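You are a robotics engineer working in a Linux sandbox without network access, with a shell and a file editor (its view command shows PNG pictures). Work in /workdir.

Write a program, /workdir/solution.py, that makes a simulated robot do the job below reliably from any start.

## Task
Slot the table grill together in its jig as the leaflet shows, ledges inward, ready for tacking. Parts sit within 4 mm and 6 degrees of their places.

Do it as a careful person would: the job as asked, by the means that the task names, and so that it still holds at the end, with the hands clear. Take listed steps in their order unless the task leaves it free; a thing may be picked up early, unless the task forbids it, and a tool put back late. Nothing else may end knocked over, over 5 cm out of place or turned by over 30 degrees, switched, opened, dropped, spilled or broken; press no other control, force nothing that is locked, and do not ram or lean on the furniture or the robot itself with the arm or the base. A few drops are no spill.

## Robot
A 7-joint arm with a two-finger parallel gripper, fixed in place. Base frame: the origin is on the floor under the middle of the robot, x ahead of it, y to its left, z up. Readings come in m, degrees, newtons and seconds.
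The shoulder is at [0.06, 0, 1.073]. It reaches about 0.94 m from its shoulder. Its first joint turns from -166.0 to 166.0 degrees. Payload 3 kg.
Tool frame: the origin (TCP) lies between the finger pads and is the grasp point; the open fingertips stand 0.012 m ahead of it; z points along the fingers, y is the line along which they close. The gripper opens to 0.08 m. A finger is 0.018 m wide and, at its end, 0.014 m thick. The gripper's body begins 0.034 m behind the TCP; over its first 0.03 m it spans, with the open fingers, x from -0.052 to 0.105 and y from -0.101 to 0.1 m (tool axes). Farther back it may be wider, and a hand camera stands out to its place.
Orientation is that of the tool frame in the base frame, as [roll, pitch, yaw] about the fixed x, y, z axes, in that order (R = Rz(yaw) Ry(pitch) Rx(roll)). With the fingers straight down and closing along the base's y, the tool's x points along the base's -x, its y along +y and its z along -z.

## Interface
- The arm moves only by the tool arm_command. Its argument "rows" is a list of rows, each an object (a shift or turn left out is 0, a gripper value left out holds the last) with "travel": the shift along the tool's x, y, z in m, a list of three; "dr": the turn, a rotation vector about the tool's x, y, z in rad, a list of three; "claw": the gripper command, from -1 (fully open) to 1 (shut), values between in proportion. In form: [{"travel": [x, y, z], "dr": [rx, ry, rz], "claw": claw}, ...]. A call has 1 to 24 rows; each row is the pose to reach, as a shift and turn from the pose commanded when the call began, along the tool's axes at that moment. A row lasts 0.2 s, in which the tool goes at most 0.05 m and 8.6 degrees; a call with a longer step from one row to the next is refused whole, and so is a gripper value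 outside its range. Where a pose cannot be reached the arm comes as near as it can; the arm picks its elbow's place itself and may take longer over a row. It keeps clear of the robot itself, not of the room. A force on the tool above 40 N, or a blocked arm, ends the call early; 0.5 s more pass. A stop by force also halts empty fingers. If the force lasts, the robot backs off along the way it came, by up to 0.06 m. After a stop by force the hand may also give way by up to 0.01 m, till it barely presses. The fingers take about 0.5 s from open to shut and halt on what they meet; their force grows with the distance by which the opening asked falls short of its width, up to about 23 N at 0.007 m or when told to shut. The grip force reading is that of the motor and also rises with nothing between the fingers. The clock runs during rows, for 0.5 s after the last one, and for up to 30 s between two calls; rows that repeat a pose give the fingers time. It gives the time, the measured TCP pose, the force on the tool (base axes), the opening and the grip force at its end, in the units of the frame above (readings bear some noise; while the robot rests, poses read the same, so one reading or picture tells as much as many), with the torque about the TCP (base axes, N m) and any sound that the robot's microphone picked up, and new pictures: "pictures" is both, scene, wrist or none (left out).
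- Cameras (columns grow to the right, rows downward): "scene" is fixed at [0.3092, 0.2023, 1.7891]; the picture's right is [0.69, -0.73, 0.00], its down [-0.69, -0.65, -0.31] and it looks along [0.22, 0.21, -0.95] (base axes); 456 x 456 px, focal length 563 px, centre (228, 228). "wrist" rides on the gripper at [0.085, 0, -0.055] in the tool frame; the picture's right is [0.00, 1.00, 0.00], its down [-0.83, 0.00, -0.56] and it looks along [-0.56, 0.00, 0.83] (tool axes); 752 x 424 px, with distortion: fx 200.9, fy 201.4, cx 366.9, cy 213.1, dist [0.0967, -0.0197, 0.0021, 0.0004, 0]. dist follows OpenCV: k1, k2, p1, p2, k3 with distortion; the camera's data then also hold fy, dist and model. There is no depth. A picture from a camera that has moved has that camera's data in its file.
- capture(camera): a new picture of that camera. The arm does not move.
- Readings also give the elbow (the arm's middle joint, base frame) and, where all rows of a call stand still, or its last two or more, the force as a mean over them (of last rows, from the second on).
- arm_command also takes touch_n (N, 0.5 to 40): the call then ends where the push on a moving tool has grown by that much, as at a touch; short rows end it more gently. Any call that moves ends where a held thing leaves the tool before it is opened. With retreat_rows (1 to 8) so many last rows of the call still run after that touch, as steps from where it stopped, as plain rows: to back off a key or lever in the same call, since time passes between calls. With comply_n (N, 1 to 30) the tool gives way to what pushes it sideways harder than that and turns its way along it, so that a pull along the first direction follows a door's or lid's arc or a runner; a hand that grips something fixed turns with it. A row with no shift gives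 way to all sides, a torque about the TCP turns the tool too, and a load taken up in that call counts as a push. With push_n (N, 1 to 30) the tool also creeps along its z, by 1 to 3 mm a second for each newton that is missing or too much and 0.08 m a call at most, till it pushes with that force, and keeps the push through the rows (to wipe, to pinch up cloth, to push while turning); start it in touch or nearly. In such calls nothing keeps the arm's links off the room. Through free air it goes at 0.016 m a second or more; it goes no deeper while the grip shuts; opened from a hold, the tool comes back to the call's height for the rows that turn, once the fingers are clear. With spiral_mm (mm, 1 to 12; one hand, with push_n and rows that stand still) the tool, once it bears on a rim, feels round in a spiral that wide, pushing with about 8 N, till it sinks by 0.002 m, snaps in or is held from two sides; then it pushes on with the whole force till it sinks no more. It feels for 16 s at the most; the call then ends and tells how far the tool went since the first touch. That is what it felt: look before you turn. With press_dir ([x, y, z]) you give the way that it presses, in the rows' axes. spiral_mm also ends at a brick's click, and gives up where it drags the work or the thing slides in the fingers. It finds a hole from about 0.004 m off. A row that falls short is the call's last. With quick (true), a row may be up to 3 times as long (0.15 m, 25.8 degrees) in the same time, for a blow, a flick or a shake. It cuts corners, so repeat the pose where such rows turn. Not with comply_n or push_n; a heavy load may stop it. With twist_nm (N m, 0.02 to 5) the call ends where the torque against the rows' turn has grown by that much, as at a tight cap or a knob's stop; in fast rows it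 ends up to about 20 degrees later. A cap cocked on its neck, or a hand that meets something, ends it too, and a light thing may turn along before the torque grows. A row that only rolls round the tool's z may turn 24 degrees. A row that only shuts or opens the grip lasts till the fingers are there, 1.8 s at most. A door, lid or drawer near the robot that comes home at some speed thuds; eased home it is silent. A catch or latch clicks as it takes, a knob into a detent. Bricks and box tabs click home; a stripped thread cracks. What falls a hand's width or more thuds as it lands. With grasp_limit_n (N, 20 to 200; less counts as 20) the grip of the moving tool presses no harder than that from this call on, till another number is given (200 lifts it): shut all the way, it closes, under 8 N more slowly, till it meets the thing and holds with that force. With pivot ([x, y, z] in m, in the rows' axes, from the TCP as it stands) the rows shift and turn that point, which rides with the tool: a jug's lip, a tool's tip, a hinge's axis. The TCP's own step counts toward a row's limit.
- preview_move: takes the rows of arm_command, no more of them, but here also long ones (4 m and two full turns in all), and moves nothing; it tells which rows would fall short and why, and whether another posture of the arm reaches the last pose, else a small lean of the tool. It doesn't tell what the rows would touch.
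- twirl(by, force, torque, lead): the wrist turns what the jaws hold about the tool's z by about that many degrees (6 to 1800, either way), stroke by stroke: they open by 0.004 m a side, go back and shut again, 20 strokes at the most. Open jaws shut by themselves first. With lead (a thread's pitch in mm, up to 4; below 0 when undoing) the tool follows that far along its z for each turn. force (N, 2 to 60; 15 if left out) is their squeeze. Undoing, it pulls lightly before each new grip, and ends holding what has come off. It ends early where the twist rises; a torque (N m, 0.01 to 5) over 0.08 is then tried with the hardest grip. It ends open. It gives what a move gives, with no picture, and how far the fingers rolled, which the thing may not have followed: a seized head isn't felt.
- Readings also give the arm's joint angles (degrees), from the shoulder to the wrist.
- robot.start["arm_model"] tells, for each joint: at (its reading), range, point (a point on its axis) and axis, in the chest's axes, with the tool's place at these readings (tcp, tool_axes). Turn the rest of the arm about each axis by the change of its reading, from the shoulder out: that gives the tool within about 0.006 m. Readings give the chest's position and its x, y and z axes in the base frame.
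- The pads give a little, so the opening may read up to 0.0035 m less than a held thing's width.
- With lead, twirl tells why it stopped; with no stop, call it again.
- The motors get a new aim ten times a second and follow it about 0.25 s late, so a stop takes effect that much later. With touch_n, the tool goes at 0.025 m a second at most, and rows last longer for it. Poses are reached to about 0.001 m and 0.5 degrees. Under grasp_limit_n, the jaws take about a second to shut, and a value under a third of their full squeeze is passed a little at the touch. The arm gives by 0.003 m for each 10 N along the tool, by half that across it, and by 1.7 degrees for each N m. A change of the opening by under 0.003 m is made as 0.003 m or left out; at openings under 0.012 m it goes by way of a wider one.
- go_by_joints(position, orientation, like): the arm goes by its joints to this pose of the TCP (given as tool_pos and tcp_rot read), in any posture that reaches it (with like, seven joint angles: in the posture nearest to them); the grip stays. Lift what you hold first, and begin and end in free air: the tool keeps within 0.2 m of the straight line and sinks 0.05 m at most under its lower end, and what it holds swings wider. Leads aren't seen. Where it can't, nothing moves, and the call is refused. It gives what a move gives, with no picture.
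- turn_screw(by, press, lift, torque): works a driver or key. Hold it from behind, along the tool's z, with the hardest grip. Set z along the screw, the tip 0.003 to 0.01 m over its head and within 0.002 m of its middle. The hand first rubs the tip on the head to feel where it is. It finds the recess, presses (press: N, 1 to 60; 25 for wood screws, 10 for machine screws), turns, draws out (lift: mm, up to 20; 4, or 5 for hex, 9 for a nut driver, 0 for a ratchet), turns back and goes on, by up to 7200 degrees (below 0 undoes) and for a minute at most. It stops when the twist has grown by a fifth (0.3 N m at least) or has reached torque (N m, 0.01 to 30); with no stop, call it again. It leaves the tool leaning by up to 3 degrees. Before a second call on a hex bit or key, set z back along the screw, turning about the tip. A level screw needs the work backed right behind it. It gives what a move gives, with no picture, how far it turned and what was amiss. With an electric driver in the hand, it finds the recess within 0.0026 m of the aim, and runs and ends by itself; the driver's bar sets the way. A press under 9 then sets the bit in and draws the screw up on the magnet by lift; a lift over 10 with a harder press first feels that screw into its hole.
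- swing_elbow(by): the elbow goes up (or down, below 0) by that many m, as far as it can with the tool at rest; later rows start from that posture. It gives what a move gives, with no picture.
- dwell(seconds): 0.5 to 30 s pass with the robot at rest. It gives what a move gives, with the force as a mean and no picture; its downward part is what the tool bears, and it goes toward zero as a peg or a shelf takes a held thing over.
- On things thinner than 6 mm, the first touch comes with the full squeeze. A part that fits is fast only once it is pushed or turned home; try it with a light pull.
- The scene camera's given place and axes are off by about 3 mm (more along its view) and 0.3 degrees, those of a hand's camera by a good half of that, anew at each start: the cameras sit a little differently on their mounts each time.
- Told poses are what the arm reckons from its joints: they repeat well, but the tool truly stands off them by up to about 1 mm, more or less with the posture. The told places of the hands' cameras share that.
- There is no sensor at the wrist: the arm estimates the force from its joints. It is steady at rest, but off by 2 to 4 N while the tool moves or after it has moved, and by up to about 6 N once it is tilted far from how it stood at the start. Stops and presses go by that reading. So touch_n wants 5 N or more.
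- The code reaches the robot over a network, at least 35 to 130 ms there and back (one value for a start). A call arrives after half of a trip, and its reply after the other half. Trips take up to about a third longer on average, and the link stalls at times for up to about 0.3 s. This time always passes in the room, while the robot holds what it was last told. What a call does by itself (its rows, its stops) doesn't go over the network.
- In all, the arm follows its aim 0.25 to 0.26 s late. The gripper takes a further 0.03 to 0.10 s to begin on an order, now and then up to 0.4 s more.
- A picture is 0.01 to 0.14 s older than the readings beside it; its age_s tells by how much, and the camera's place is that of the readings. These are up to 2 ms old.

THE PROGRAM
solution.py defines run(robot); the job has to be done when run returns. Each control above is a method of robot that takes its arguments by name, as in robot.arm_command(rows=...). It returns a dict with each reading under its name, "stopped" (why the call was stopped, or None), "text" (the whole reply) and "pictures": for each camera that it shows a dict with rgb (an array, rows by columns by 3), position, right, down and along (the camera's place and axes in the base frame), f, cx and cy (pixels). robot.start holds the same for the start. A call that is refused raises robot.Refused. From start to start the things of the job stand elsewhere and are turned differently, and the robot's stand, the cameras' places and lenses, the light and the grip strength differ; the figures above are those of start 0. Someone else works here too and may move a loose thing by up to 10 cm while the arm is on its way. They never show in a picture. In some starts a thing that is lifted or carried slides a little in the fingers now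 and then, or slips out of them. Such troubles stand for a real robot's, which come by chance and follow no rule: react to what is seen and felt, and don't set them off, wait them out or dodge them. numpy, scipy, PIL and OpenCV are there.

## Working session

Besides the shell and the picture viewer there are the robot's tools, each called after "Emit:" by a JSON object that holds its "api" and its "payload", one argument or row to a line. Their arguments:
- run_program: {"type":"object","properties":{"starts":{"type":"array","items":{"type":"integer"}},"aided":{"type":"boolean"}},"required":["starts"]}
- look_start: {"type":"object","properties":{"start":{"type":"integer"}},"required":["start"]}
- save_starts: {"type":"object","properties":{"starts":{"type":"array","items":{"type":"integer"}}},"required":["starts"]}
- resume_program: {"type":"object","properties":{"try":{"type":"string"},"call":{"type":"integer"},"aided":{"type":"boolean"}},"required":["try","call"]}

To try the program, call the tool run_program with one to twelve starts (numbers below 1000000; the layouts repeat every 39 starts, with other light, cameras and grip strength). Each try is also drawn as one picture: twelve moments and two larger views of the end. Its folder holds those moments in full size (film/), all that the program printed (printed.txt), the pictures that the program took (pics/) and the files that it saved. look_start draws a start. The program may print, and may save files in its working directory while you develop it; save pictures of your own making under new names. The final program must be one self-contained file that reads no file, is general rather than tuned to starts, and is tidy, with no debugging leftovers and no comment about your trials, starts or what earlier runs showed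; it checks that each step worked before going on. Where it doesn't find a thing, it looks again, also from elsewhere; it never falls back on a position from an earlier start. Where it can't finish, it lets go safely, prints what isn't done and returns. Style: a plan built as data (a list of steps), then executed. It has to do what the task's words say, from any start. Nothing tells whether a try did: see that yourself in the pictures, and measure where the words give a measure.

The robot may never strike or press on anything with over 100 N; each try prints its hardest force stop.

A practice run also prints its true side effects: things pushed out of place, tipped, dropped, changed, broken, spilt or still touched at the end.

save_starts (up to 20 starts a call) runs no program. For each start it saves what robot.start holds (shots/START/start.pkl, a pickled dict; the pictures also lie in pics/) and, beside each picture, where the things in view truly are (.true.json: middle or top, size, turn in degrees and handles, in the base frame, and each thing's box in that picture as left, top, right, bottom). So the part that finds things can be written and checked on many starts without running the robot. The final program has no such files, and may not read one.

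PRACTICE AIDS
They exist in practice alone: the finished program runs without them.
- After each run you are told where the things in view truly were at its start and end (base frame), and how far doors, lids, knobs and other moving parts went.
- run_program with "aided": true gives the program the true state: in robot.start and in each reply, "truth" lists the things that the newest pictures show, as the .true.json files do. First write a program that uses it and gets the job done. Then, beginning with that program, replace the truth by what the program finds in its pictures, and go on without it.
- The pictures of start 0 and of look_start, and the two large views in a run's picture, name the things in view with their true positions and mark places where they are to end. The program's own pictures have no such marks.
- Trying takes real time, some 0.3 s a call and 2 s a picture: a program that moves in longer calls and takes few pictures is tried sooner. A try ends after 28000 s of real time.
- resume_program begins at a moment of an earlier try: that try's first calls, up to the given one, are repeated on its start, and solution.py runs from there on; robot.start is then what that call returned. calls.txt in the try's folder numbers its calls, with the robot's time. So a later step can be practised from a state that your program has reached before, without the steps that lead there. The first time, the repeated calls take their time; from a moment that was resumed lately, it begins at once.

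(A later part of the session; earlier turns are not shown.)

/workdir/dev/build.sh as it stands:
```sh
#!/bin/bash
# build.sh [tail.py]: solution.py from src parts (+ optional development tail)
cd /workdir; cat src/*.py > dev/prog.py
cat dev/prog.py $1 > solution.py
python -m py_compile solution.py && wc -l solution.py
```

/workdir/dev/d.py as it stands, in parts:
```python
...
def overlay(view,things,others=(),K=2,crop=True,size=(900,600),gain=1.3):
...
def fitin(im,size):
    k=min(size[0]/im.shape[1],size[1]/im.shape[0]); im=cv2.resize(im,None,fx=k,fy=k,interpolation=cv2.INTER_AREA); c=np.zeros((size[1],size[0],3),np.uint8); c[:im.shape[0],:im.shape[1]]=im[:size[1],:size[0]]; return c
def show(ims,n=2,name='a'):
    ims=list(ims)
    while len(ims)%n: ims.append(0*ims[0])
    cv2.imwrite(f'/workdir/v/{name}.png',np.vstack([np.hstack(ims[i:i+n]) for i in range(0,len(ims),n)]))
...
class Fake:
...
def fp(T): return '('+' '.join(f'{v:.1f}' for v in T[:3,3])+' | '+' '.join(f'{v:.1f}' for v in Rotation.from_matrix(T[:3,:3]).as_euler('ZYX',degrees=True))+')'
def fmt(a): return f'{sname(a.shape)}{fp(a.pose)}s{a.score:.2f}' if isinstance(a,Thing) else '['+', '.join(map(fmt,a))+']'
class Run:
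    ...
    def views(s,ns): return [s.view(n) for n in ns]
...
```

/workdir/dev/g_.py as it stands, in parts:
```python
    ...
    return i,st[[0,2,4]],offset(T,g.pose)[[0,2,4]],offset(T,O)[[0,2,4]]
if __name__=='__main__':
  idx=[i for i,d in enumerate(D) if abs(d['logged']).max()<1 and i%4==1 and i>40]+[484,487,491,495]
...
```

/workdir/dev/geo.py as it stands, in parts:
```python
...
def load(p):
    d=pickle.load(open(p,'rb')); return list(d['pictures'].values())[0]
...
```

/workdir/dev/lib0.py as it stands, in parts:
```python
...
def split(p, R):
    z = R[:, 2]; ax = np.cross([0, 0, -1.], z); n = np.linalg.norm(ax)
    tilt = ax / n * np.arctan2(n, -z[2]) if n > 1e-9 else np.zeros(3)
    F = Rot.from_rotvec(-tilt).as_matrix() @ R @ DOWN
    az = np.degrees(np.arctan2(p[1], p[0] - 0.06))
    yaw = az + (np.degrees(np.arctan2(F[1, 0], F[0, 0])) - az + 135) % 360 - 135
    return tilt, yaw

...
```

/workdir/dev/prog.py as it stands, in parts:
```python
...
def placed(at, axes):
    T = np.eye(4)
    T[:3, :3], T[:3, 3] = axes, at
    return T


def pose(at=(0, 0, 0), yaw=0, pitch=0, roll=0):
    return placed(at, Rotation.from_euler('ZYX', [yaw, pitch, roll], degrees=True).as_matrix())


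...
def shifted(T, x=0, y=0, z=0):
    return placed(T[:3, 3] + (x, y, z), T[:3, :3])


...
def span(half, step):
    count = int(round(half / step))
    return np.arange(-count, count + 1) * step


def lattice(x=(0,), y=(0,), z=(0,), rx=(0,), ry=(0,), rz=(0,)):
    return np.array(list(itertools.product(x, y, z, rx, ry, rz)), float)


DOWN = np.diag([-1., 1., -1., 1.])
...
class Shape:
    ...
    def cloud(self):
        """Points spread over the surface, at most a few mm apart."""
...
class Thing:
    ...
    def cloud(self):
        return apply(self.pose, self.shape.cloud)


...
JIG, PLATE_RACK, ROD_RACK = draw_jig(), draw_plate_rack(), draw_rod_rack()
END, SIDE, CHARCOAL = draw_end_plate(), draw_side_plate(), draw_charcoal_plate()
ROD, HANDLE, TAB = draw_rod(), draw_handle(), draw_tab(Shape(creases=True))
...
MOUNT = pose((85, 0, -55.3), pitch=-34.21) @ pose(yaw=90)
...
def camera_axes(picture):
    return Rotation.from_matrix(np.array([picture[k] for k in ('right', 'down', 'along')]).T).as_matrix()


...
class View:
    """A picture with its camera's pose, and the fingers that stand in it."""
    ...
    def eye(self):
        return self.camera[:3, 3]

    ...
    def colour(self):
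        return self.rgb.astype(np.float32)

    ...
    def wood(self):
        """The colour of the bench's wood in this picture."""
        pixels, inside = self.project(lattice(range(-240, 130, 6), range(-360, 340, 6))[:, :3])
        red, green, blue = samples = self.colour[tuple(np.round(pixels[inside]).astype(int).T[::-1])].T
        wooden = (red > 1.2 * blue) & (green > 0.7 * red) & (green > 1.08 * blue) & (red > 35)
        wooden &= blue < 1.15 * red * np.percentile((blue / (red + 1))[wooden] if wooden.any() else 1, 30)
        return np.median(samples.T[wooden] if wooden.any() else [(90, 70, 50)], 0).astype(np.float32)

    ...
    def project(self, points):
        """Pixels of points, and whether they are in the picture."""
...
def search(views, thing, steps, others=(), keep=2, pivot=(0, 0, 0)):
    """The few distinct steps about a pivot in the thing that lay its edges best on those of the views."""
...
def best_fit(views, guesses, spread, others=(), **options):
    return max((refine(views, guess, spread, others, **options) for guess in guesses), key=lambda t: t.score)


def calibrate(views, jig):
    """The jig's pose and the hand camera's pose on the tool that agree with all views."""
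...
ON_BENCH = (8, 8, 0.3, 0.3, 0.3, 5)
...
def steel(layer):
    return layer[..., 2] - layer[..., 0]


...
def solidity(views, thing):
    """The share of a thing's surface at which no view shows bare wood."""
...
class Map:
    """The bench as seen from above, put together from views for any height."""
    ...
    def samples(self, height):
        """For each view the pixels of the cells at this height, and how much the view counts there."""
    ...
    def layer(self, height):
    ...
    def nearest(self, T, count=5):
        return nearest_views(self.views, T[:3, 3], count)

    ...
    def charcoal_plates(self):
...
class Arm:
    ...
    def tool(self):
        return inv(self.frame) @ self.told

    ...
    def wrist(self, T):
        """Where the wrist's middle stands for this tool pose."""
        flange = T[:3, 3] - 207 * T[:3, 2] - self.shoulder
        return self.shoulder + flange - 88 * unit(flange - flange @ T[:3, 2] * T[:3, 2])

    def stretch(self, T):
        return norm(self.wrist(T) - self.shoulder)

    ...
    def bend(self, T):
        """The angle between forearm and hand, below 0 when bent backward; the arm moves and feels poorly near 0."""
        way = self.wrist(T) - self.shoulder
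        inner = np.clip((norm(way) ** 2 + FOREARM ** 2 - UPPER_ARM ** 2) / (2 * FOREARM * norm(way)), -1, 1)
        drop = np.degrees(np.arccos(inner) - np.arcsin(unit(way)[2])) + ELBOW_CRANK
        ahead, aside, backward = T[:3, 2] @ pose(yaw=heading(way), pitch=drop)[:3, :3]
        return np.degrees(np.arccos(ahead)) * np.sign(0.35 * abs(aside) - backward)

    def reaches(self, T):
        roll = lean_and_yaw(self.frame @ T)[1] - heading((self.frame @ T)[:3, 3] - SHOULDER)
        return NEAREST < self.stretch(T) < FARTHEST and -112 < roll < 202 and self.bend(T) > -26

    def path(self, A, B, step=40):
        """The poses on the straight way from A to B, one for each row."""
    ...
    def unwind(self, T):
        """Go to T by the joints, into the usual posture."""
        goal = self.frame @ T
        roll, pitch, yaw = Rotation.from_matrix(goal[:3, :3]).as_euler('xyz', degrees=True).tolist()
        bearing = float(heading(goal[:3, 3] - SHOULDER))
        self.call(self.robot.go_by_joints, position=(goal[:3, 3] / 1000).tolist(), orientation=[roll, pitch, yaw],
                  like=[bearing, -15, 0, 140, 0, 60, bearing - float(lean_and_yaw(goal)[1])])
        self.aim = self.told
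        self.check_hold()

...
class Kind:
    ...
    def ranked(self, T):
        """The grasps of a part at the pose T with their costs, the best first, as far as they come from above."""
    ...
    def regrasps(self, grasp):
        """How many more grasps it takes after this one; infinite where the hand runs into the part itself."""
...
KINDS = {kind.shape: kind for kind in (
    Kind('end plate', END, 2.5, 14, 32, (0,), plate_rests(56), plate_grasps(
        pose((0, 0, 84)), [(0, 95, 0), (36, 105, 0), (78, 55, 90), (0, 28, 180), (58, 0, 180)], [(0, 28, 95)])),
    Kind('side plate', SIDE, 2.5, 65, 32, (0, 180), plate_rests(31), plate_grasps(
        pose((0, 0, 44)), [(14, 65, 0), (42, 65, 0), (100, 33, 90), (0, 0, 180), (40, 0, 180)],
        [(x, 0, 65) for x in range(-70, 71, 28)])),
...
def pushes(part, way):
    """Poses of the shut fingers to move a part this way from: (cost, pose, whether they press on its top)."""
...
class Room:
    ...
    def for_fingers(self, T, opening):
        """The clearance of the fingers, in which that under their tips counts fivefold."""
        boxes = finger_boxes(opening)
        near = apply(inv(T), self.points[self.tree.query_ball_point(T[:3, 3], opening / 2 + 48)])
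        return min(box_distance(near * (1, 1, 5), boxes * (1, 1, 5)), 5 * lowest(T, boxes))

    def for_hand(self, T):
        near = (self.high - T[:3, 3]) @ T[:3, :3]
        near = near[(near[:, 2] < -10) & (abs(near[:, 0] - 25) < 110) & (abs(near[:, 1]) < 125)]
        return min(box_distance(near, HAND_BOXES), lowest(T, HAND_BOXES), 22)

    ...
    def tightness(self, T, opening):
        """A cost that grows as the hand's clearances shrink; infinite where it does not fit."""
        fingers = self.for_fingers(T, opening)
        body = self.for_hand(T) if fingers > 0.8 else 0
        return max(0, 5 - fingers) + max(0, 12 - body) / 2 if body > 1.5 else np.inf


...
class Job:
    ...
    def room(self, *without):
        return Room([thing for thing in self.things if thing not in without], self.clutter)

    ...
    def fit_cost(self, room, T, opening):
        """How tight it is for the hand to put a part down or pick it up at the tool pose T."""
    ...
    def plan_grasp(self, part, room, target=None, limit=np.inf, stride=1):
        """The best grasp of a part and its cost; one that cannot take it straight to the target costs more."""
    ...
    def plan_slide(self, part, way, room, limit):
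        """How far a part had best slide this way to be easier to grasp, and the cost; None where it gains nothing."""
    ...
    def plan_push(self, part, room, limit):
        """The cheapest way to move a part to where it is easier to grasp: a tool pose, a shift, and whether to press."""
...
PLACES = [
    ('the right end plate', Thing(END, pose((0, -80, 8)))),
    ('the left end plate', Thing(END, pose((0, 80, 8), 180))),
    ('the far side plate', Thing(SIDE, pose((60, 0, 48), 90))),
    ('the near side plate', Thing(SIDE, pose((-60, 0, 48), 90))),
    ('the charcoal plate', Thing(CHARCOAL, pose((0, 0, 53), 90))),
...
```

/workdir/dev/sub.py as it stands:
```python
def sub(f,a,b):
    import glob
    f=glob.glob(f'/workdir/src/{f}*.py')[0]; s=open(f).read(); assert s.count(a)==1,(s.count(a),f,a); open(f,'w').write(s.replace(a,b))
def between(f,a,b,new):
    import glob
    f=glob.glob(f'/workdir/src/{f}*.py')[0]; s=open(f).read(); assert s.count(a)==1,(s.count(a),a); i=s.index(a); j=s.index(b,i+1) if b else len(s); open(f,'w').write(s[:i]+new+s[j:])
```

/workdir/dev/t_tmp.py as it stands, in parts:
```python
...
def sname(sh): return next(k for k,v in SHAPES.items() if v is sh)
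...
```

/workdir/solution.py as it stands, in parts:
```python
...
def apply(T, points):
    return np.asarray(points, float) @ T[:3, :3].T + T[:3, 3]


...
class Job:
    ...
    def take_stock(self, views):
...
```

```bash
cd /workdir/dev && cat > e5.py <<'E'
from d import *
import json
D='/workdir/runs/053_start527/pics/'
def pic(n):
    d=json.load(open(f'{D}{n:03d}_wrist.json')); d['rgb']=cv2.imread(f'{D}{n:03d}_wrist.png')[:,:,::-1].copy(); return d
def raw(n,frame,mount):
    p=pic(n); cam=placed(np.array(p['position'])*1000,camera_axes(p)); tool=inv(frame)@cam@inv(MOUNT); return View(p,tool@mount,tool,80)
F=pose((625,-160,740))
if os.path.exists('/tmp/f527.pkl'): F,M=pickle.load(open('/tmp/f527.pkl','rb'))
else:
    vs=[raw(n,F,MOUNT) for n in (4,7,9,12,14,17,20)]
    jig,M=calibrate(vs,search(vs,Thing(JIG,np.eye(4)),lattice(span(6,2),span(6,2),rz=span(3,1.5)))[0].pose); F=F@jig.pose; pickle.dump((F,M),open('/tmp/f527.pkl','wb'))
V=lambda *ns:[raw(n,F,M) for n in ns]
T=inv(F)@pose((727,-395,740),177); ch=Thing(CHARCOAL,T)
known=[Thing(JIG,np.eye(4))]+[p for _,p in PLACES[:4]]
if __name__=='__main__':
  ims=[]
  for ns in ((184,186),(189,191,193,195,197,199,201,204,206,208,210,212),(4,7,9,12,14,17,20,24,28,30,33,35,38,40,43,46,48)):
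    vs=V(*ns); m=Map(vs,T[:2,3],(190,190),known if ns[0]>100 else known[:1])
    print(ns,[v.wood for v in vs[:2]],'found',fmt(m.charcoal_plates()))
    L=m.layer(3); c=L.shape[0]//2; print(' plate tint',np.median(L[c-25:c+25,c-25:c+25].reshape(-1,3),0),'steel',np.median(steel(L)[c-25:c+25,c-25:c+25]))
    nv=m.nearest(T); b=best_fit(nv,[ch],ON_BENCH,known,reaches=(3,2,1.5)); print(' fit',fmt(b),'solid',solidity(nv,b), fp(T))
    ims+=[fitin(np.clip(L*[120,95,70],0,255).astype(np.uint8)[::-1,::-1,::-1].copy(),(420,300)),fitin(cv2.cvtColor((np.clip(steel(L)/0.2,0,1)*255).astype(np.uint8)[::-1,::-1].copy(),cv2.COLOR_GRAY2BGR),(420,300)),overlay(nv[0],[b],size=(420,300))]
  show(ims,3)
E
timeout 100 python e5.py; sed -n '/^def apart/,/^def /p;/^def strays/,/^def /p;/^def settle_anyhow/,/^def /p;/^def right_way_up/,/^def /p' ../src/3*.py
```

```text
(184, 186) [array([54., 39., 32.], dtype=float32), array([55.5, 40. , 33. ], dtype=float32)] found []
 plate tint [0.99 0.99 1.04] steel 0.05753085
 fit CHARCOAL(101.8 -234.8 -0.8 | 176.5 0.3 0.1)s0.67 solid 0.022375215146299476 (102.8 -235.0 -1.9 | 177.1 0.0 0.0)
(189, 191, 193, 195, 197, 199, 201, 204, 206, 208, 210, 212) [array([91., 65., 45.], dtype=float32), array([87., 62., 44.], dtype=float32)] found [CHARCOAL(102.0 -234.7 -0.7 | 176.6 0.2 -0.1)s0.00]
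 plate tint [0.7  0.72 0.85] steel 0.1299426
 fit CHARCOAL(102.2 -234.8 -1.1 | 176.6 0.2 0.0)s0.65 solid 0.4182444061962134 (102.8 -235.0 -1.9 | 177.1 0.0 0.0)
(4, 7, 9, 12, 14, 17, 20, 24, 28, 30, 33, 35, 38, 40, 43, 46, 48) [array([98., 69., 46.], dtype=float32), array([106.,  75.,  48.], dtype=float32)] found [CHARCOAL(102.0 -235.0 -0.4 | 176.6 0.1 -0.2)s0.57]
 plate tint [0.57 0.58 0.74] steel 0.16754156
 fit CHARCOAL(102.7 -235.2 -1.5 | 176.6 0.3 0.5)s0.58 solid 0.8984509466437177 (102.8 -235.0 -1.9 | 177.1 0.0 0.0)
def apart(parts, things, bench, lenience=0):
    """Of these parts, the surest first, those that are well seen, rest on something and are in nothing else."""
    kept = []
    for part in sorted(parts, key=lambda part: -part.score):
        tree = cKDTree(np.vstack([thing.cloud for thing in (*things, *kept)]))
        gaps, gaps_lifted = (tree.query(part.cloud[::3] + (0, 0, lift))[0] for lift in (0, 2.5))
        twin = any(other.shape is part.shape and cKDTree(other.cloud).query(part.cloud[::9])[0].mean() < 5
                   for other in (*things, *kept))
        sunk = part.cloud[:, 2].min() < -4 or min(np.mean(gaps < 1.5), np.mean(gaps_lifted < 1.5)) > 0.2
        rests = (part.cloud[:, 2].min() < 30 or gaps.min() < 5) and depth_in(bench, part.middle[:2]) > -5
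        square = abs(part.pose[2, :3]).max() > 0.99
        least = 0.5 if part.shape is ROD else LEAST_SCORE if upright(part) else 0.28 if square else 0.42 - lenience
        if part.score > least and rests and not twin and not sunk:
            kept.append(part)
    return kept


def slits(rack):
def settle_anyhow(views, guess, known):
    """Fit a part to the views in all six freedoms."""
    views = nearest_views(views, guess.middle, 6)
    if guess.shape is ROD:
        return fit_rod(views, guess.pose, known)
    near = [-2.5, 0, 2.5]
    guesses = search(views, guess, lattice(*[near] * 6), known, 1, guess.shape.middle)
    thing = best_fit(views, [guess, *guesses], ANYHOW, known, reaches=(5, 4, 3, 2, 1.5))
    thing.score *= np.clip((solidity(views, thing) - 0.55) / 0.25, 0, 1)
    tilt = np.cross(thing.pose[:3, 1], (0, 0, np.sign(thing.pose[2, 1])))
    if guess.shape in PLATES and norm(tilt) < 0.04:
        thing.pose = pose(thing.middle) @ nudge(np.r_[0, 0, 0, np.degrees(tilt)]) @ pose(-thing.middle) @ thing.pose
    thing.pose = shifted(thing.pose, z=np.clip(-thing.cloud[:, 2].min(), 0, 3))
    return thing


def slit_shows(views, handle, others):
def right_way_up(views, part, others):
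    """A handle looks nearly the same when turned over but for its slit, and a level charcoal plate but for its tab."""
    if part.shape is HANDLE:
        turned = Thing(HANDLE, part.pose @ pose((0, 0, 24), roll=180))
        if slit_shows(views, turned, others) > slit_shows(views, part, others):
            return settle_anyhow(views, turned, others)
    if part.shape is CHARCOAL and part.pose[2, 2] < -0.9:
        turned = Thing(CHARCOAL, part.pose @ pose((0, 0, 3), roll=180))
        if refine(views, Thing(TAB, turned.pose), [0.3] * 6, reaches=(1.5,)).score > 0.1:
            return settle_anyhow(views, turned, others)
    return part


def strays(views, shape, middle, half, known, clutter, bench):
def strays(views, shape, middle, half, known, clutter, bench):
    """Parts of this shape that lie anyhow in an area of the bench."""
    volume = Volume(views, (*np.subtract(middle, half), -2), (*np.add(middle, half), 170), known, clutter, bench)
    if shape is ROD:
        turns, flips = [pose(yaw=heading(way), pitch=-np.degrees(np.arcsin(way[2])))[:3, :3] for way in hemisphere(500)], []
    else:
        turns = attitudes(110, range(0, 360, 20)) if shape is HANDLE else attitudes(260, range(0, 360, 12))[:3900]
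        flips = [pose(roll=180), pose(pitch=180), pose(yaw=180)][:3 if shape is END else 1]
    guesses = volume.guesses(shape, turns, (-2, 118), ANYHOW, [np.eye(4), *flips], 10)
    return [settle_anyhow(views, guess, known) for guess in guesses]
```

View /workdir/v/a.png

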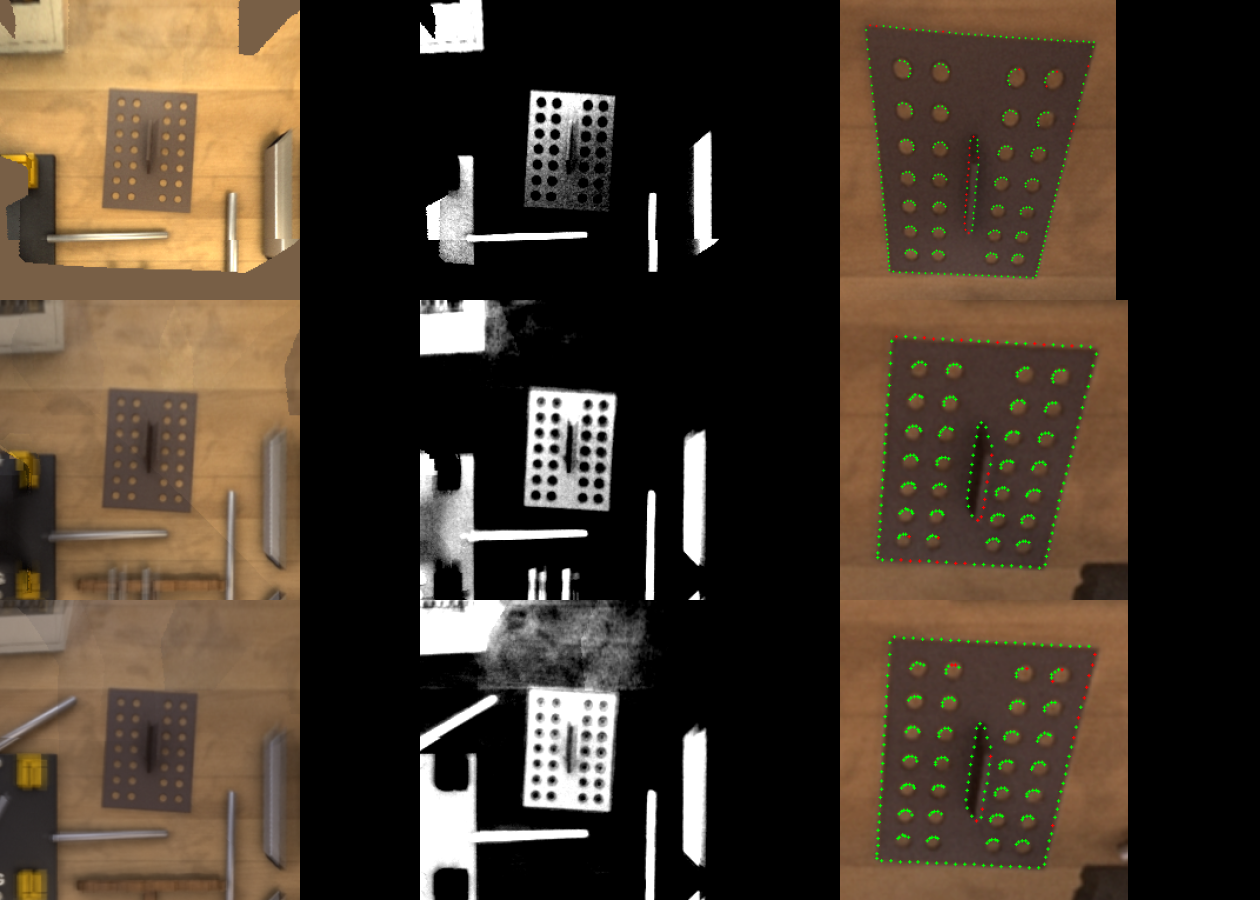

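```bash
cd /workdir/dev && cat > e6.py <<'E'
from e5 import *
def wood(self,g):
    pixels, inside = self.project(lattice(range(-240, 130, 6), range(-360, 340, 6))[:, :3])
    red, green, blue = samples = self.colour[tuple(np.round(pixels[inside]).astype(int).T[::-1])].T
    wooden = (red > 1.2 * blue) & (green > g * red) & (green > 1.08 * blue) & (red > 35)
    wooden &= blue < 1.15 * red * np.percentile((blue / (red + 1))[wooden] if wooden.any() else 1, 30)
    return np.median(samples.T[wooden] if wooden.any() else [(90, 70, 50)], 0).astype(np.float32)
for v in V(4,24,30,184,186,189,193,201): print([wood(v,g) for g in (.7,.65,.6,.55)])
for d in sorted(glob.glob('/workdir/runs/05[012]_*/views.pkl'))+sorted(glob.glob('/workdir/runs/04[67]_*/views.pkl'))[:8]:
    r=Run(d.split('/')[-2]); vs=r.views(range(3,min(len(r.raw),75),4))
    W=np.array([[wood(v,g) for g in (.7,.6)] for v in vs]); rat=W[...,1:]/W[...,:1]
    print(d.split('/')[-2],'g/r',np.median(rat[:,0,0]).round(3),np.median(rat[:,1,0]).round(3),'ratio change max',abs(rat[:,1]/rat[:,0]-1).max(0).round(3),'bright',abs(W[:,1,0]/W[:,0,0]-1).max().round(3))
E
timeout 70 python e6.py
```

```text
[array([98., 69., 46.], dtype=float32), array([105.,  73.,  46.], dtype=float32), array([104.,  72.,  45.], dtype=float32), array([104.,  71.,  45.], dtype=float32)]
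[array([95., 67., 44.], dtype=float32), array([99., 68., 43.], dtype=float32), array([98., 68., 43.], dtype=float32), array([98., 67., 43.], dtype=float32)]
[array([94., 67., 45.], dtype=float32), array([103.,  71.,  46.], dtype=float32), array([102.,  70.,  45.], dtype=float32), array([102.,  70.,  45.], dtype=float32)]
[array([54., 39., 32.], dtype=float32), array([97., 66., 43.], dtype=float32), array([96., 66., 43.], dtype=float32), array([96., 66., 43.], dtype=float32)]
[array([55.5, 40. , 33. ], dtype=float32), array([106.,  72.,  47.], dtype=float32), array([105.,  72.,  47.], dtype=float32), array([105.,  72.,  47.], dtype=float32)]
[array([91., 65., 45.], dtype=float32), array([91., 64., 43.], dtype=float32), array([90., 62., 42.], dtype=float32), array([89., 61., 41.], dtype=float32)]
[array([59. , 42.5, 33. ], dtype=float32), array([96., 66., 43.], dtype=float32), array([95., 65., 42.], dtype=float32), array([95., 65., 42.], dtype=float32)]
[array([105.,  75.,  52.], dtype=float32), array([108.,  75.,  50.], dtype=float32), array([107.,  74.,  49.], dtype=float32), array([106.,  73.,  48.], dtype=float32)]
050_start500 g/r 0.813 0.806 ratio change max [0.02 0.03] bright 0.013
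050_start508 g/r 0.873 0.87 ratio change max [0.02 0.1 ] bright 0.057
050_start509 g/r 0.794 0.79 ratio change max [0.01 0.02] bright 0.043
050_start510 g/r 0.792 0.791 ratio change max [0.01 0.02] bright 0.044
050_start511 g/r 0.767 0.763 ratio change max [0.02 0.03] bright 0.053
050_start512 g/r 0.821 0.82 ratio change max [0.02 0.02] bright 0.02
050_start513 g/r 0.798 0.797 ratio change max [0.01 0.02] bright 0.015
050_start515 g/r 0.827 0.826 ratio change max [0.02 0.03] bright 0.013
050_start516 g/r 0.795 0.793 ratio change max [0.02 0.03] bright 0.069
050_start517 g/r 0.814 0.809 ratio change max [0.02 0.02] bright 0.03
051_start493 g/r 0.86 0.86 ratio change max [0.01 0.02] bright 0.012
051_start494 g/r 0.778 0.776 ratio change max [0.03 0.06] bright 0.026
051_start500 g/r 0.815 0.812 ratio change max [0.03 0.03] bright 0.016
051_start508 g/r 0.874 0.872 ratio change max [0.01 0.14] bright 0.092
051_start510 g/r 0.788 0.789 ratio change max [0.01 0.01] bright 0.038
051_start518 g/r 0.781 0.776 ratio change max [0.01 0.02] bright 0.03
051_start520 g/r 0.789 0.79 ratio change max [0.01 0.02] bright 0.041
051_start521 g/r 0.851 0.847 ratio change max [0.02 0.02] bright 0.011
051_start522 g/r 0.796 0.793 ratio change max [0.02 0.04] bright 0.038
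051_start523 g/r 0.788 0.786 ratio change max [0.02 0.02] bright 0.023
052_start508 g/r 0.871 0.871 ratio change max [0.01 0.09] bright 0.06
052_start523 g/r 0.787 0.785 ratio change max [0.02 0.02] bright 0.029
046_start477 g/r 0.806 0.804 ratio change max [0.01 0.02] bright 0.013
047_start478 g/r 0.816 0.814 ratio change max [0.02 0.02] bright 0.019
047_start479 g/r 0.813 0.812 ratio change max [0.02 0.02] bright 0.029
047_start481 g/r 0.794 0.793 ratio change max [0.02 0.04] bright 0.028
047_start482 g/r 0.829 0.823 ratio change max [0.02 0.02] bright 0.019
047_start483 g/r 0.834 0.831 ratio change max [0.03 0.02] bright 0.034
047_start484 g/r 0.809 0.804 ratio change max [0.02 0.02] bright 0.013
047_start485 g/r 0.815 0.813 ratio change max [0.01 0.02] bright 0.011
```

```bash
cd /workdir/dev && cat > a_.py <<'E'
from sub import *
sub('20','''        wooden = (red > 1.2 * blue) & (green > 0.7 * red) & (green > 1.08 * blue) & (red > 35)
''','''        wooden = (red > 1.2 * blue) & (green > 0.55 * red) & (green > 1.08 * blue) & (red > 35)
        wooden &= green > red * min(0.7, 0.88 * np.median((green / (red + 1))[wooden] if wooden.any() else 1))
''')
E
python a_.py && cd .. && dev/build.sh && cd dev && (timeout 100 python e5.py > /tmp/e5.txt &) ; cd /workdir/dev; cat > e7.py <<'E'
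from d import *
j=Job(Fake(),[p for _,p in PLACES]); j.arm.frame=pose((525,-160,740))
r=Run('051_start510'); j.bench=np.array([[-240,-520],[-240,400],[400,400],[400,-520.]])
j.fitted={p:p for _,p in PLACES[:10]}
for pitch,z in ((0,4),(10,8.3)):
  h=Thing(HANDLE,pose((-62.5,-1,z),180,pitch)); print(h.middle,h.cloud.min(0),h.cloud.max(0),j.arm.shoulder)
  j.loose=[h]; room=j.room(h); t=time.time()
  g,c=j.plan_grasp(h,room); print('grasp',c,g and fp(h.pose@g.pose@DOWN))
  p=j.plan_push(h,room,c); print('push',p and (fp(p[0]@DOWN),p[1:]),time.time()-t)
  for way in ((-1,0,0),(0,1,0),(0,-1,0),(-.707,.707,0)):
    way=np.array(way,float); print(way,j.plan_slide(h,way,room,np.inf), sorted((round(c+j.fit_cost(room,T,0),1),pr,fp(T@DOWN)) for c,T,pr in pushes(h,way))[:3])
E
timeout 80 python e7.py; cat /tmp/e5.txt; ls /workdir/runs/053_start524/pics | tail -4
```

```text
2386 solution.py
[-91.14  -0.96  15.52] [-117.17  -36.      4.  ] [-56.5  34.   28. ] [-465.  160.  333.]
grasp inf None
push None 7.866700887680054
[-1.  0.  0.] (80, np.float64(8.713294535265717)) [(np.float64(inf), False, '(-37.0 -0.9 20.7 | -90.0 -30.0 0.0)'), (np.float64(inf), False, '(-37.0 -0.9 20.7 | 90.0 30.0 0.0)'), (np.float64(inf), False, '(-37.0 -1.0 17.8 | -90.0 0.0 0.0)')]
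[0. 1. 0.] (None, inf) [(np.float64(inf), False, '(-100.1 -55.5 19.2 | -0.0 10.0 -0.0)'), (np.float64(inf), False, '(-100.1 -55.5 19.2 | 180.0 -10.0 0.0)'), (np.float64(inf), False, '(-100.4 -55.5 20.1 | -0.0 -20.0 -0.0)')]
[ 0. -1.  0.] (None, inf) [(np.float64(inf), False, '(-100.1 53.5 19.2 | 0.0 10.0 0.0)'), (np.float64(inf), False, '(-100.1 53.5 19.2 | 180.0 -10.0 0.0)'), (np.float64(inf), False, '(-100.4 53.5 20.1 | 0.0 -20.0 0.0)')]
[-0.71  0.71  0.  ] (None, inf) [(np.float64(inf), False, '(-39.1 -26.1 20.7 | -135.0 -30.0 0.0)'), (np.float64(inf), False, '(-39.1 -26.1 20.7 | 45.0 30.0 0.0)'), (np.float64(inf), False, '(-40.4 -27.5 20.1 | -135.0 -20.0 0.0)')]
[-92.71  -0.96  14.67] [-118.25  -36.      1.15] [-56.59  34.    32.98] [-465.  160.  333.]
grasp inf None
push ('(-113.4 -7.0 36.6 | -0.0 -20.0 -0.0)', (array([-15.,   0.,   0.]), True)) 2.9234416484832764
[-1.  0.  0.] (80, np.float64(9.485299963503788)) [(np.float64(11.9), True, '(-113.4 -7.0 36.6 | -0.0 -20.0 -0.0)'), (np.float64(12.9), True, '(-113.4 14.7 36.6 | -0.0 -20.0 -0.0)'), (np.float64(inf), False, '(-37.1 -0.9 17.8 | -90.0 -30.0 0.0)')]
[0. 1. 0.] (None, inf) [(np.float64(12.8), True, '(-113.4 -7.0 36.6 | -0.0 -20.0 -0.0)'), (np.float64(12.9), True, '(-113.4 14.7 36.6 | -0.0 -20.0 -0.0)'), (np.float64(inf), False, '(-101.2 -55.5 16.3 | -0.0 10.0 -0.0)')]
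[ 0. -1.  0.] (None, inf) [(np.float64(12.6), True, '(-113.4 -7.0 36.6 | 0.0 -20.0 0.0)'), (np.float64(13.3), True, '(-113.4 14.7 36.6 | 0.0 -20.0 0.0)'), (np.float64(inf), False, '(-101.2 53.5 16.3 | 0.0 10.0 0.0)')]
[-0.71  0.71  0.  ] (None, inf) [(np.float64(inf), False, '(-40.4 -27.4 17.8 | -135.0 -30.0 0.0)'), (np.float64(inf), False, '(-40.4 -27.4 17.8 | 45.0 30.0 0.0)'), (np.float64(inf), False, '(-41.8 -28.8 17.3 | -135.0 -20.0 0.0)')]
(184, 186) [array([96., 66., 43.], dtype=float32), array([105.,  72.,  47.], dtype=float32)] found [CHARCOAL(101.5 -234.6 -0.0 | 176.5 0.1 0.0)s0.69, CHARCOAL(238.8 -125.4 0.0 | 90.4 0.0 -0.0)s0.00]
 plate tint [0.55 0.58 0.77] steel 0.21349162
 fit CHARCOAL(101.8 -234.8 -0.8 | 176.5 0.3 0.1)s0.67 solid 0.9466437177280551 (102.8 -235.0 -1.9 | 177.1 0.0 0.0)
(189, 191, 193, 195, 197, 199, 201, 204, 206, 208, 210, 212) [array([90., 62., 42.], dtype=float32), array([101.,  69.,  45.], dtype=float32)] found [CHARCOAL(102.0 -234.7 -0.7 | 176.6 0.2 -0.1)s0.66, CHARCOAL(238.0 -122.6 -0.1 | 91.1 0.1 0.4)s0.00]
 plate tint [0.55 0.58 0.77] steel 0.21434769
 fit CHARCOAL(102.2 -234.8 -1.1 | 176.6 0.2 0.0)s0.65 solid 0.9156626506024097 (102.8 -235.0 -1.9 | 177.1 0.0 0.0)
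(4, 7, 9, 12, 14, 17, 20, 24, 28, 30, 33, 35, 38, 40, 43, 46, 48) [array([105.,  72.,  45.], dtype=float32), array([106.,  73.,  46.], dtype=float32)] found [CHARCOAL(102.0 -235.0 -0.4 | 176.6 0.1 -0.2)s0.57, CHARCOAL(239.3 -119.8 0.1 | 90.2 -0.0 -0.1)s0.00]
 plate tint [0.53 0.56 0.75] steel 0.20977154
 fit CHARCOAL(102.7 -235.2 -1.5 | 176.6 0.3 0.5)s0.58 solid 0.9414802065404475 (102.8 -235.0 -1.9 | 177.1 0.0 0.0)
864_wrist.json
864_wrist.png
866_wrist.json
866_wrist.png
```

```bash
cd /workdir/dev; cat > e8.py <<'E'
from d import *
j=Job(Fake(),[p for _,p in PLACES]); j.arm.frame=pose((525,-160,740))
j.bench=np.array([[-240,-520],[-240,400],[400,400],[400,-520.]])
j.fitted={p:p for _,p in PLACES[:10]}
for pitch,z in ((0,4),(-8,1),(10,8.3)):
  h=Thing(HANDLE,pose((-62.5,-1,z),180,pitch)); j.loose=[h]; room=j.room(h); print('pose',pitch,h.cloud.min(0))
  for c,T,pr in pushes(h,np.array([-1.,0,0])):
    if pr and room.tightness(T,0)<np.inf: print('  ',fp(T@DOWN),round(room.for_fingers(T,0),1),round(room.for_hand(T),1),'bend',round(j.arm.bend(T)),round(j.arm.bend(shifted(T,-16,0,0))),round(j.arm.bend(shifted(T,-16,0,40))),'stretch',round(j.arm.stretch(T)),round(j.arm.stretch(shifted(T,-16,0,40))),j.arm.reaches(T),j.fit_cost(room,T,0))
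  k=0
  for cost,g in KINDS[HANDLE].ranked(h.pose):
    T=h.pose@g.pose
    if KINDS[HANDLE].regrasps(g)<np.inf and room.tightness(T,g.opening)<np.inf and k<6: k+=1; print('  grasp',round(cost,1),g.width,fp(T@DOWN),round(room.for_hand(T),1),'bend',round(j.arm.bend(T)),round(j.arm.stretch(T)),j.arm.reaches(T))
E
timeout 80 python e8.py; python - <<'E'
import cv2,glob,json,numpy as np
fs=sorted(glob.glob('/workdir/runs/053_start524/pics/*wrist.png'))
L=[(f,json.load(open(f[:-3]+'json'))) for f in fs[-40:]]
L.sort(key=lambda x:np.linalg.norm(np.array(x[1]['position'])-(0.38,-0.16,0.85)))
cv2.imwrite('/workdir/v/a.png',np.vstack([cv2.convertScaleAbs(cv2.imread(f),alpha=1.4) for f,_ in L[:2]]))
E
```

```text
pose 0 [-117.17  -36.      4.  ]
   (-111.0 12.3 40.4 | 180.0 30.0 0.0) 99.0 4.1 bend -41 -43 -36 stretch 258 225 False inf
   (-112.3 -7.0 40.7 | 180.0 30.0 0.0) 99.0 4.9 bend -40 -41 -34 stretch 264 232 False inf
   (-112.3 26.8 40.7 | 180.0 30.0 0.0) 99.0 4.3 bend -43 -44 -37 stretch 253 219 False inf
   (-112.3 14.7 40.7 | 180.0 30.0 0.0) 99.0 4.3 bend -42 -43 -36 stretch 256 223 False inf
   (-111.0 12.3 40.4 | -0.0 -30.0 0.0) 99.0 8.1 bend -41 -43 -36 stretch 258 225 False inf
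   (-112.3 -7.0 40.7 | -0.0 -30.0 0.0) 99.0 9.3 bend -40 -41 -34 stretch 264 232 False inf
   (-112.3 26.8 40.7 | -0.0 -30.0 0.0) 99.0 9.0 bend -43 -44 -37 stretch 253 219 False inf
   (-112.3 14.7 40.7 | -0.0 -30.0 0.0) 99.0 9.0 bend -42 -43 -36 stretch 256 223 False inf
  grasp 6.9 70 (-108.7 -1.0 18.7 | -0.0 -30.0 0.0) 6.7 bend -43 277 False
  grasp 7.6 70 (-110.7 -1.0 22.2 | -0.0 -30.0 0.0) 7.4 bend -43 274 False
  grasp 8.9 70 (-111.8 -1.0 21.4 | 180.0 40.0 0.0) 2.3 bend -56 273 False
  grasp 11.0 70 (-109.8 -1.0 17.8 | 180.0 50.0 0.0) 3.9 bend -66 278 False
  grasp 11.7 70 (-112.9 -1.0 20.3 | 180.0 50.0 0.0) 6.5 bend -66 274 False
pose -8 [-115.11  -36.      0.16]
   (-108.9 14.7 43.6 | 180.0 30.0 0.0) 34.8 7.5 bend -41 -42 -35 stretch 257 225 False inf
   (-108.9 -19.1 43.6 | 180.0 30.0 0.0) 35.0 7.9 bend -38 -39 -33 stretch 270 239 False inf
   (-108.9 26.8 43.6 | 180.0 30.0 0.0) 34.8 7.5 bend -42 -44 -36 stretch 254 220 False inf
   (-108.9 14.7 43.6 | -0.0 -30.0 0.0) 34.8 6.4 bend -41 -42 -35 stretch 257 225 False inf
   (-108.9 -19.1 43.6 | -0.0 -30.0 0.0) 35.0 6.4 bend -38 -39 -33 stretch 270 239 False inf
   (-108.9 26.8 43.6 | -0.0 -30.0 0.0) 34.8 6.4 bend -42 -44 -36 stretch 254 220 False inf
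  grasp 6.4 70 (-104.7 -1.0 18.3 | -0.0 -32.0 0.0) 2.1 bend -45 280 False
  grasp 7.1 70 (-106.8 -1.0 21.7 | -0.0 -32.0 0.0) 5.5 bend -45 276 False
  grasp 7.8 70 (-108.9 -1.0 25.1 | -0.0 -32.0 0.0) 7.8 bend -45 273 False
  grasp 8.7 70 (-107.4 -1.0 21.2 | 180.0 42.0 0.0) 2.3 bend -58 277 False
  grasp 9.3 70 (-110.1 -1.0 24.2 | 180.0 42.0 0.0) 6.3 bend -58 273 False
  grasp 11.1 70 (-104.8 -1.0 18.2 | 180.0 52.0 0.0) 1.9 bend -67 281 False
pose 10 [-118.25  -36.      1.15]
   (-115.4 -7.0 37.1 | 180.0 30.0 0.0) 99.0 3.3 bend -40 -42 -35 stretch 264 232 False inf
   (-115.4 26.8 37.1 | 180.0 30.0 0.0) 99.0 2.7 bend -44 -45 -38 stretch 252 218 False inf
   (-115.4 14.7 37.1 | 180.0 30.0 0.0) 99.0 2.7 bend -42 -44 -37 stretch 256 223 False inf
   (-115.4 -7.0 37.1 | -0.0 -30.0 0.0) 99.0 13.8 bend -40 -42 -35 stretch 264 232 False inf
   (-115.4 26.8 37.1 | -0.0 -30.0 0.0) 99.0 13.5 bend -44 -45 -38 stretch 252 218 False inf
   (-115.4 14.7 37.1 | -0.0 -30.0 0.0) 99.0 13.5 bend -42 -44 -37 stretch 256 223 False inf
   (-113.4 -7.0 36.6 | -0.0 -20.0 -0.0) 86.5 4.0 bend -24 -26 -19 stretch 274 245 True 8.521248298330494
   (-113.4 26.8 36.6 | -0.0 -20.0 -0.0) 86.5 3.3 bend -27 -28 -21 stretch 261 230 False inf
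   (-113.4 14.7 36.6 | -0.0 -20.0 -0.0) 86.5 3.3 bend -26 -27 -20 stretch 265 235 True 8.826543526464086
  grasp 7.6 70 (-111.9 -1.0 18.7 | -0.0 -30.0 0.0) 6.6 bend -43 275 False
  grasp 11.7 70 (-114.1 -1.0 16.8 | 180.0 50.0 0.0) 3.0 bend -66 275 False
```

View /workdir/v/a.png

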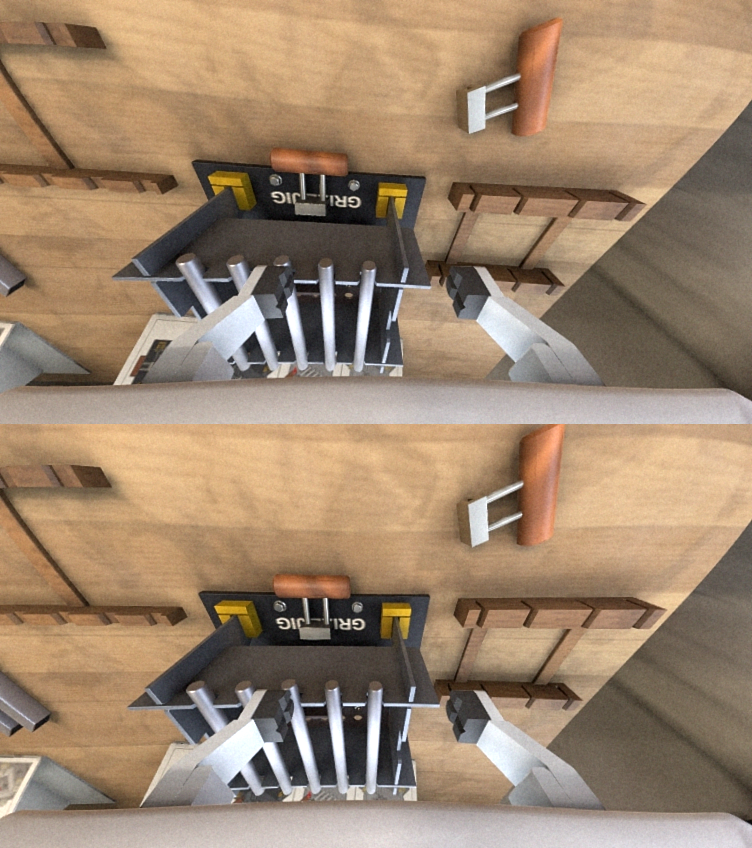

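```bash
cd /workdir/dev; cat > e9.py <<'E'
from e5 import *
j=Job(Fake(),[p for _,p in PLACES]); j.arm.frame=F; j.arm.mount=M
t=time.time(); j.take_stock(V(4,7,9,12,14,17,20,24,28,30,33,35,38,40,43,46,48))
for p in j.fixtures[1:]+j.loose: print(sname(p.shape),apply(F,p.middle).round(0),round(p.score,2))
print(time.time()-t)
E
timeout 70 python e9.py; cd ..; dev/build.sh; diff solution.py src_v6/final_solution.py.bak; rm -rf src_v7; cp -r src src_v7
```

```text
PLATE_RACK [606.  69. 754.] 0.34
ROD_RACK [ 500. -394.  750.] 0.33
END [605.   1. 805.] 0.44
END [605.  44. 805.] 0.33
SIDE [605. 137. 781.] 0.38
SIDE [605.  94. 781.] 0.32
ROD [ 618. -343.  751.] 1.0
ROD [ 751. -235.  751.] 1.0
ROD [ 410. -452.  747.] 1.0
ROD [ 599. -173.  753.] 0.99
ROD [ 597. -497.  747.] 0.98
HANDLE [476.  26. 754.] 0.44
HANDLE [ 446. -218.  753.] 0.39
CHARCOAL [ 726. -395.  744.] 0.56
47.82056450843811
2386 solution.py
344,345c344
<         wooden = (red > 1.2 * blue) & (green > 0.55 * red) & (green > 1.08 * blue) & (red > 35)
<         wooden &= green > red * min(0.7, 0.88 * np.median((green / (red + 1))[wooden] if wooden.any() else 1))
---
>         wooden = (red > 1.2 * blue) & (green > 0.7 * red) & (green > 1.08 * blue) & (red > 35)
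```

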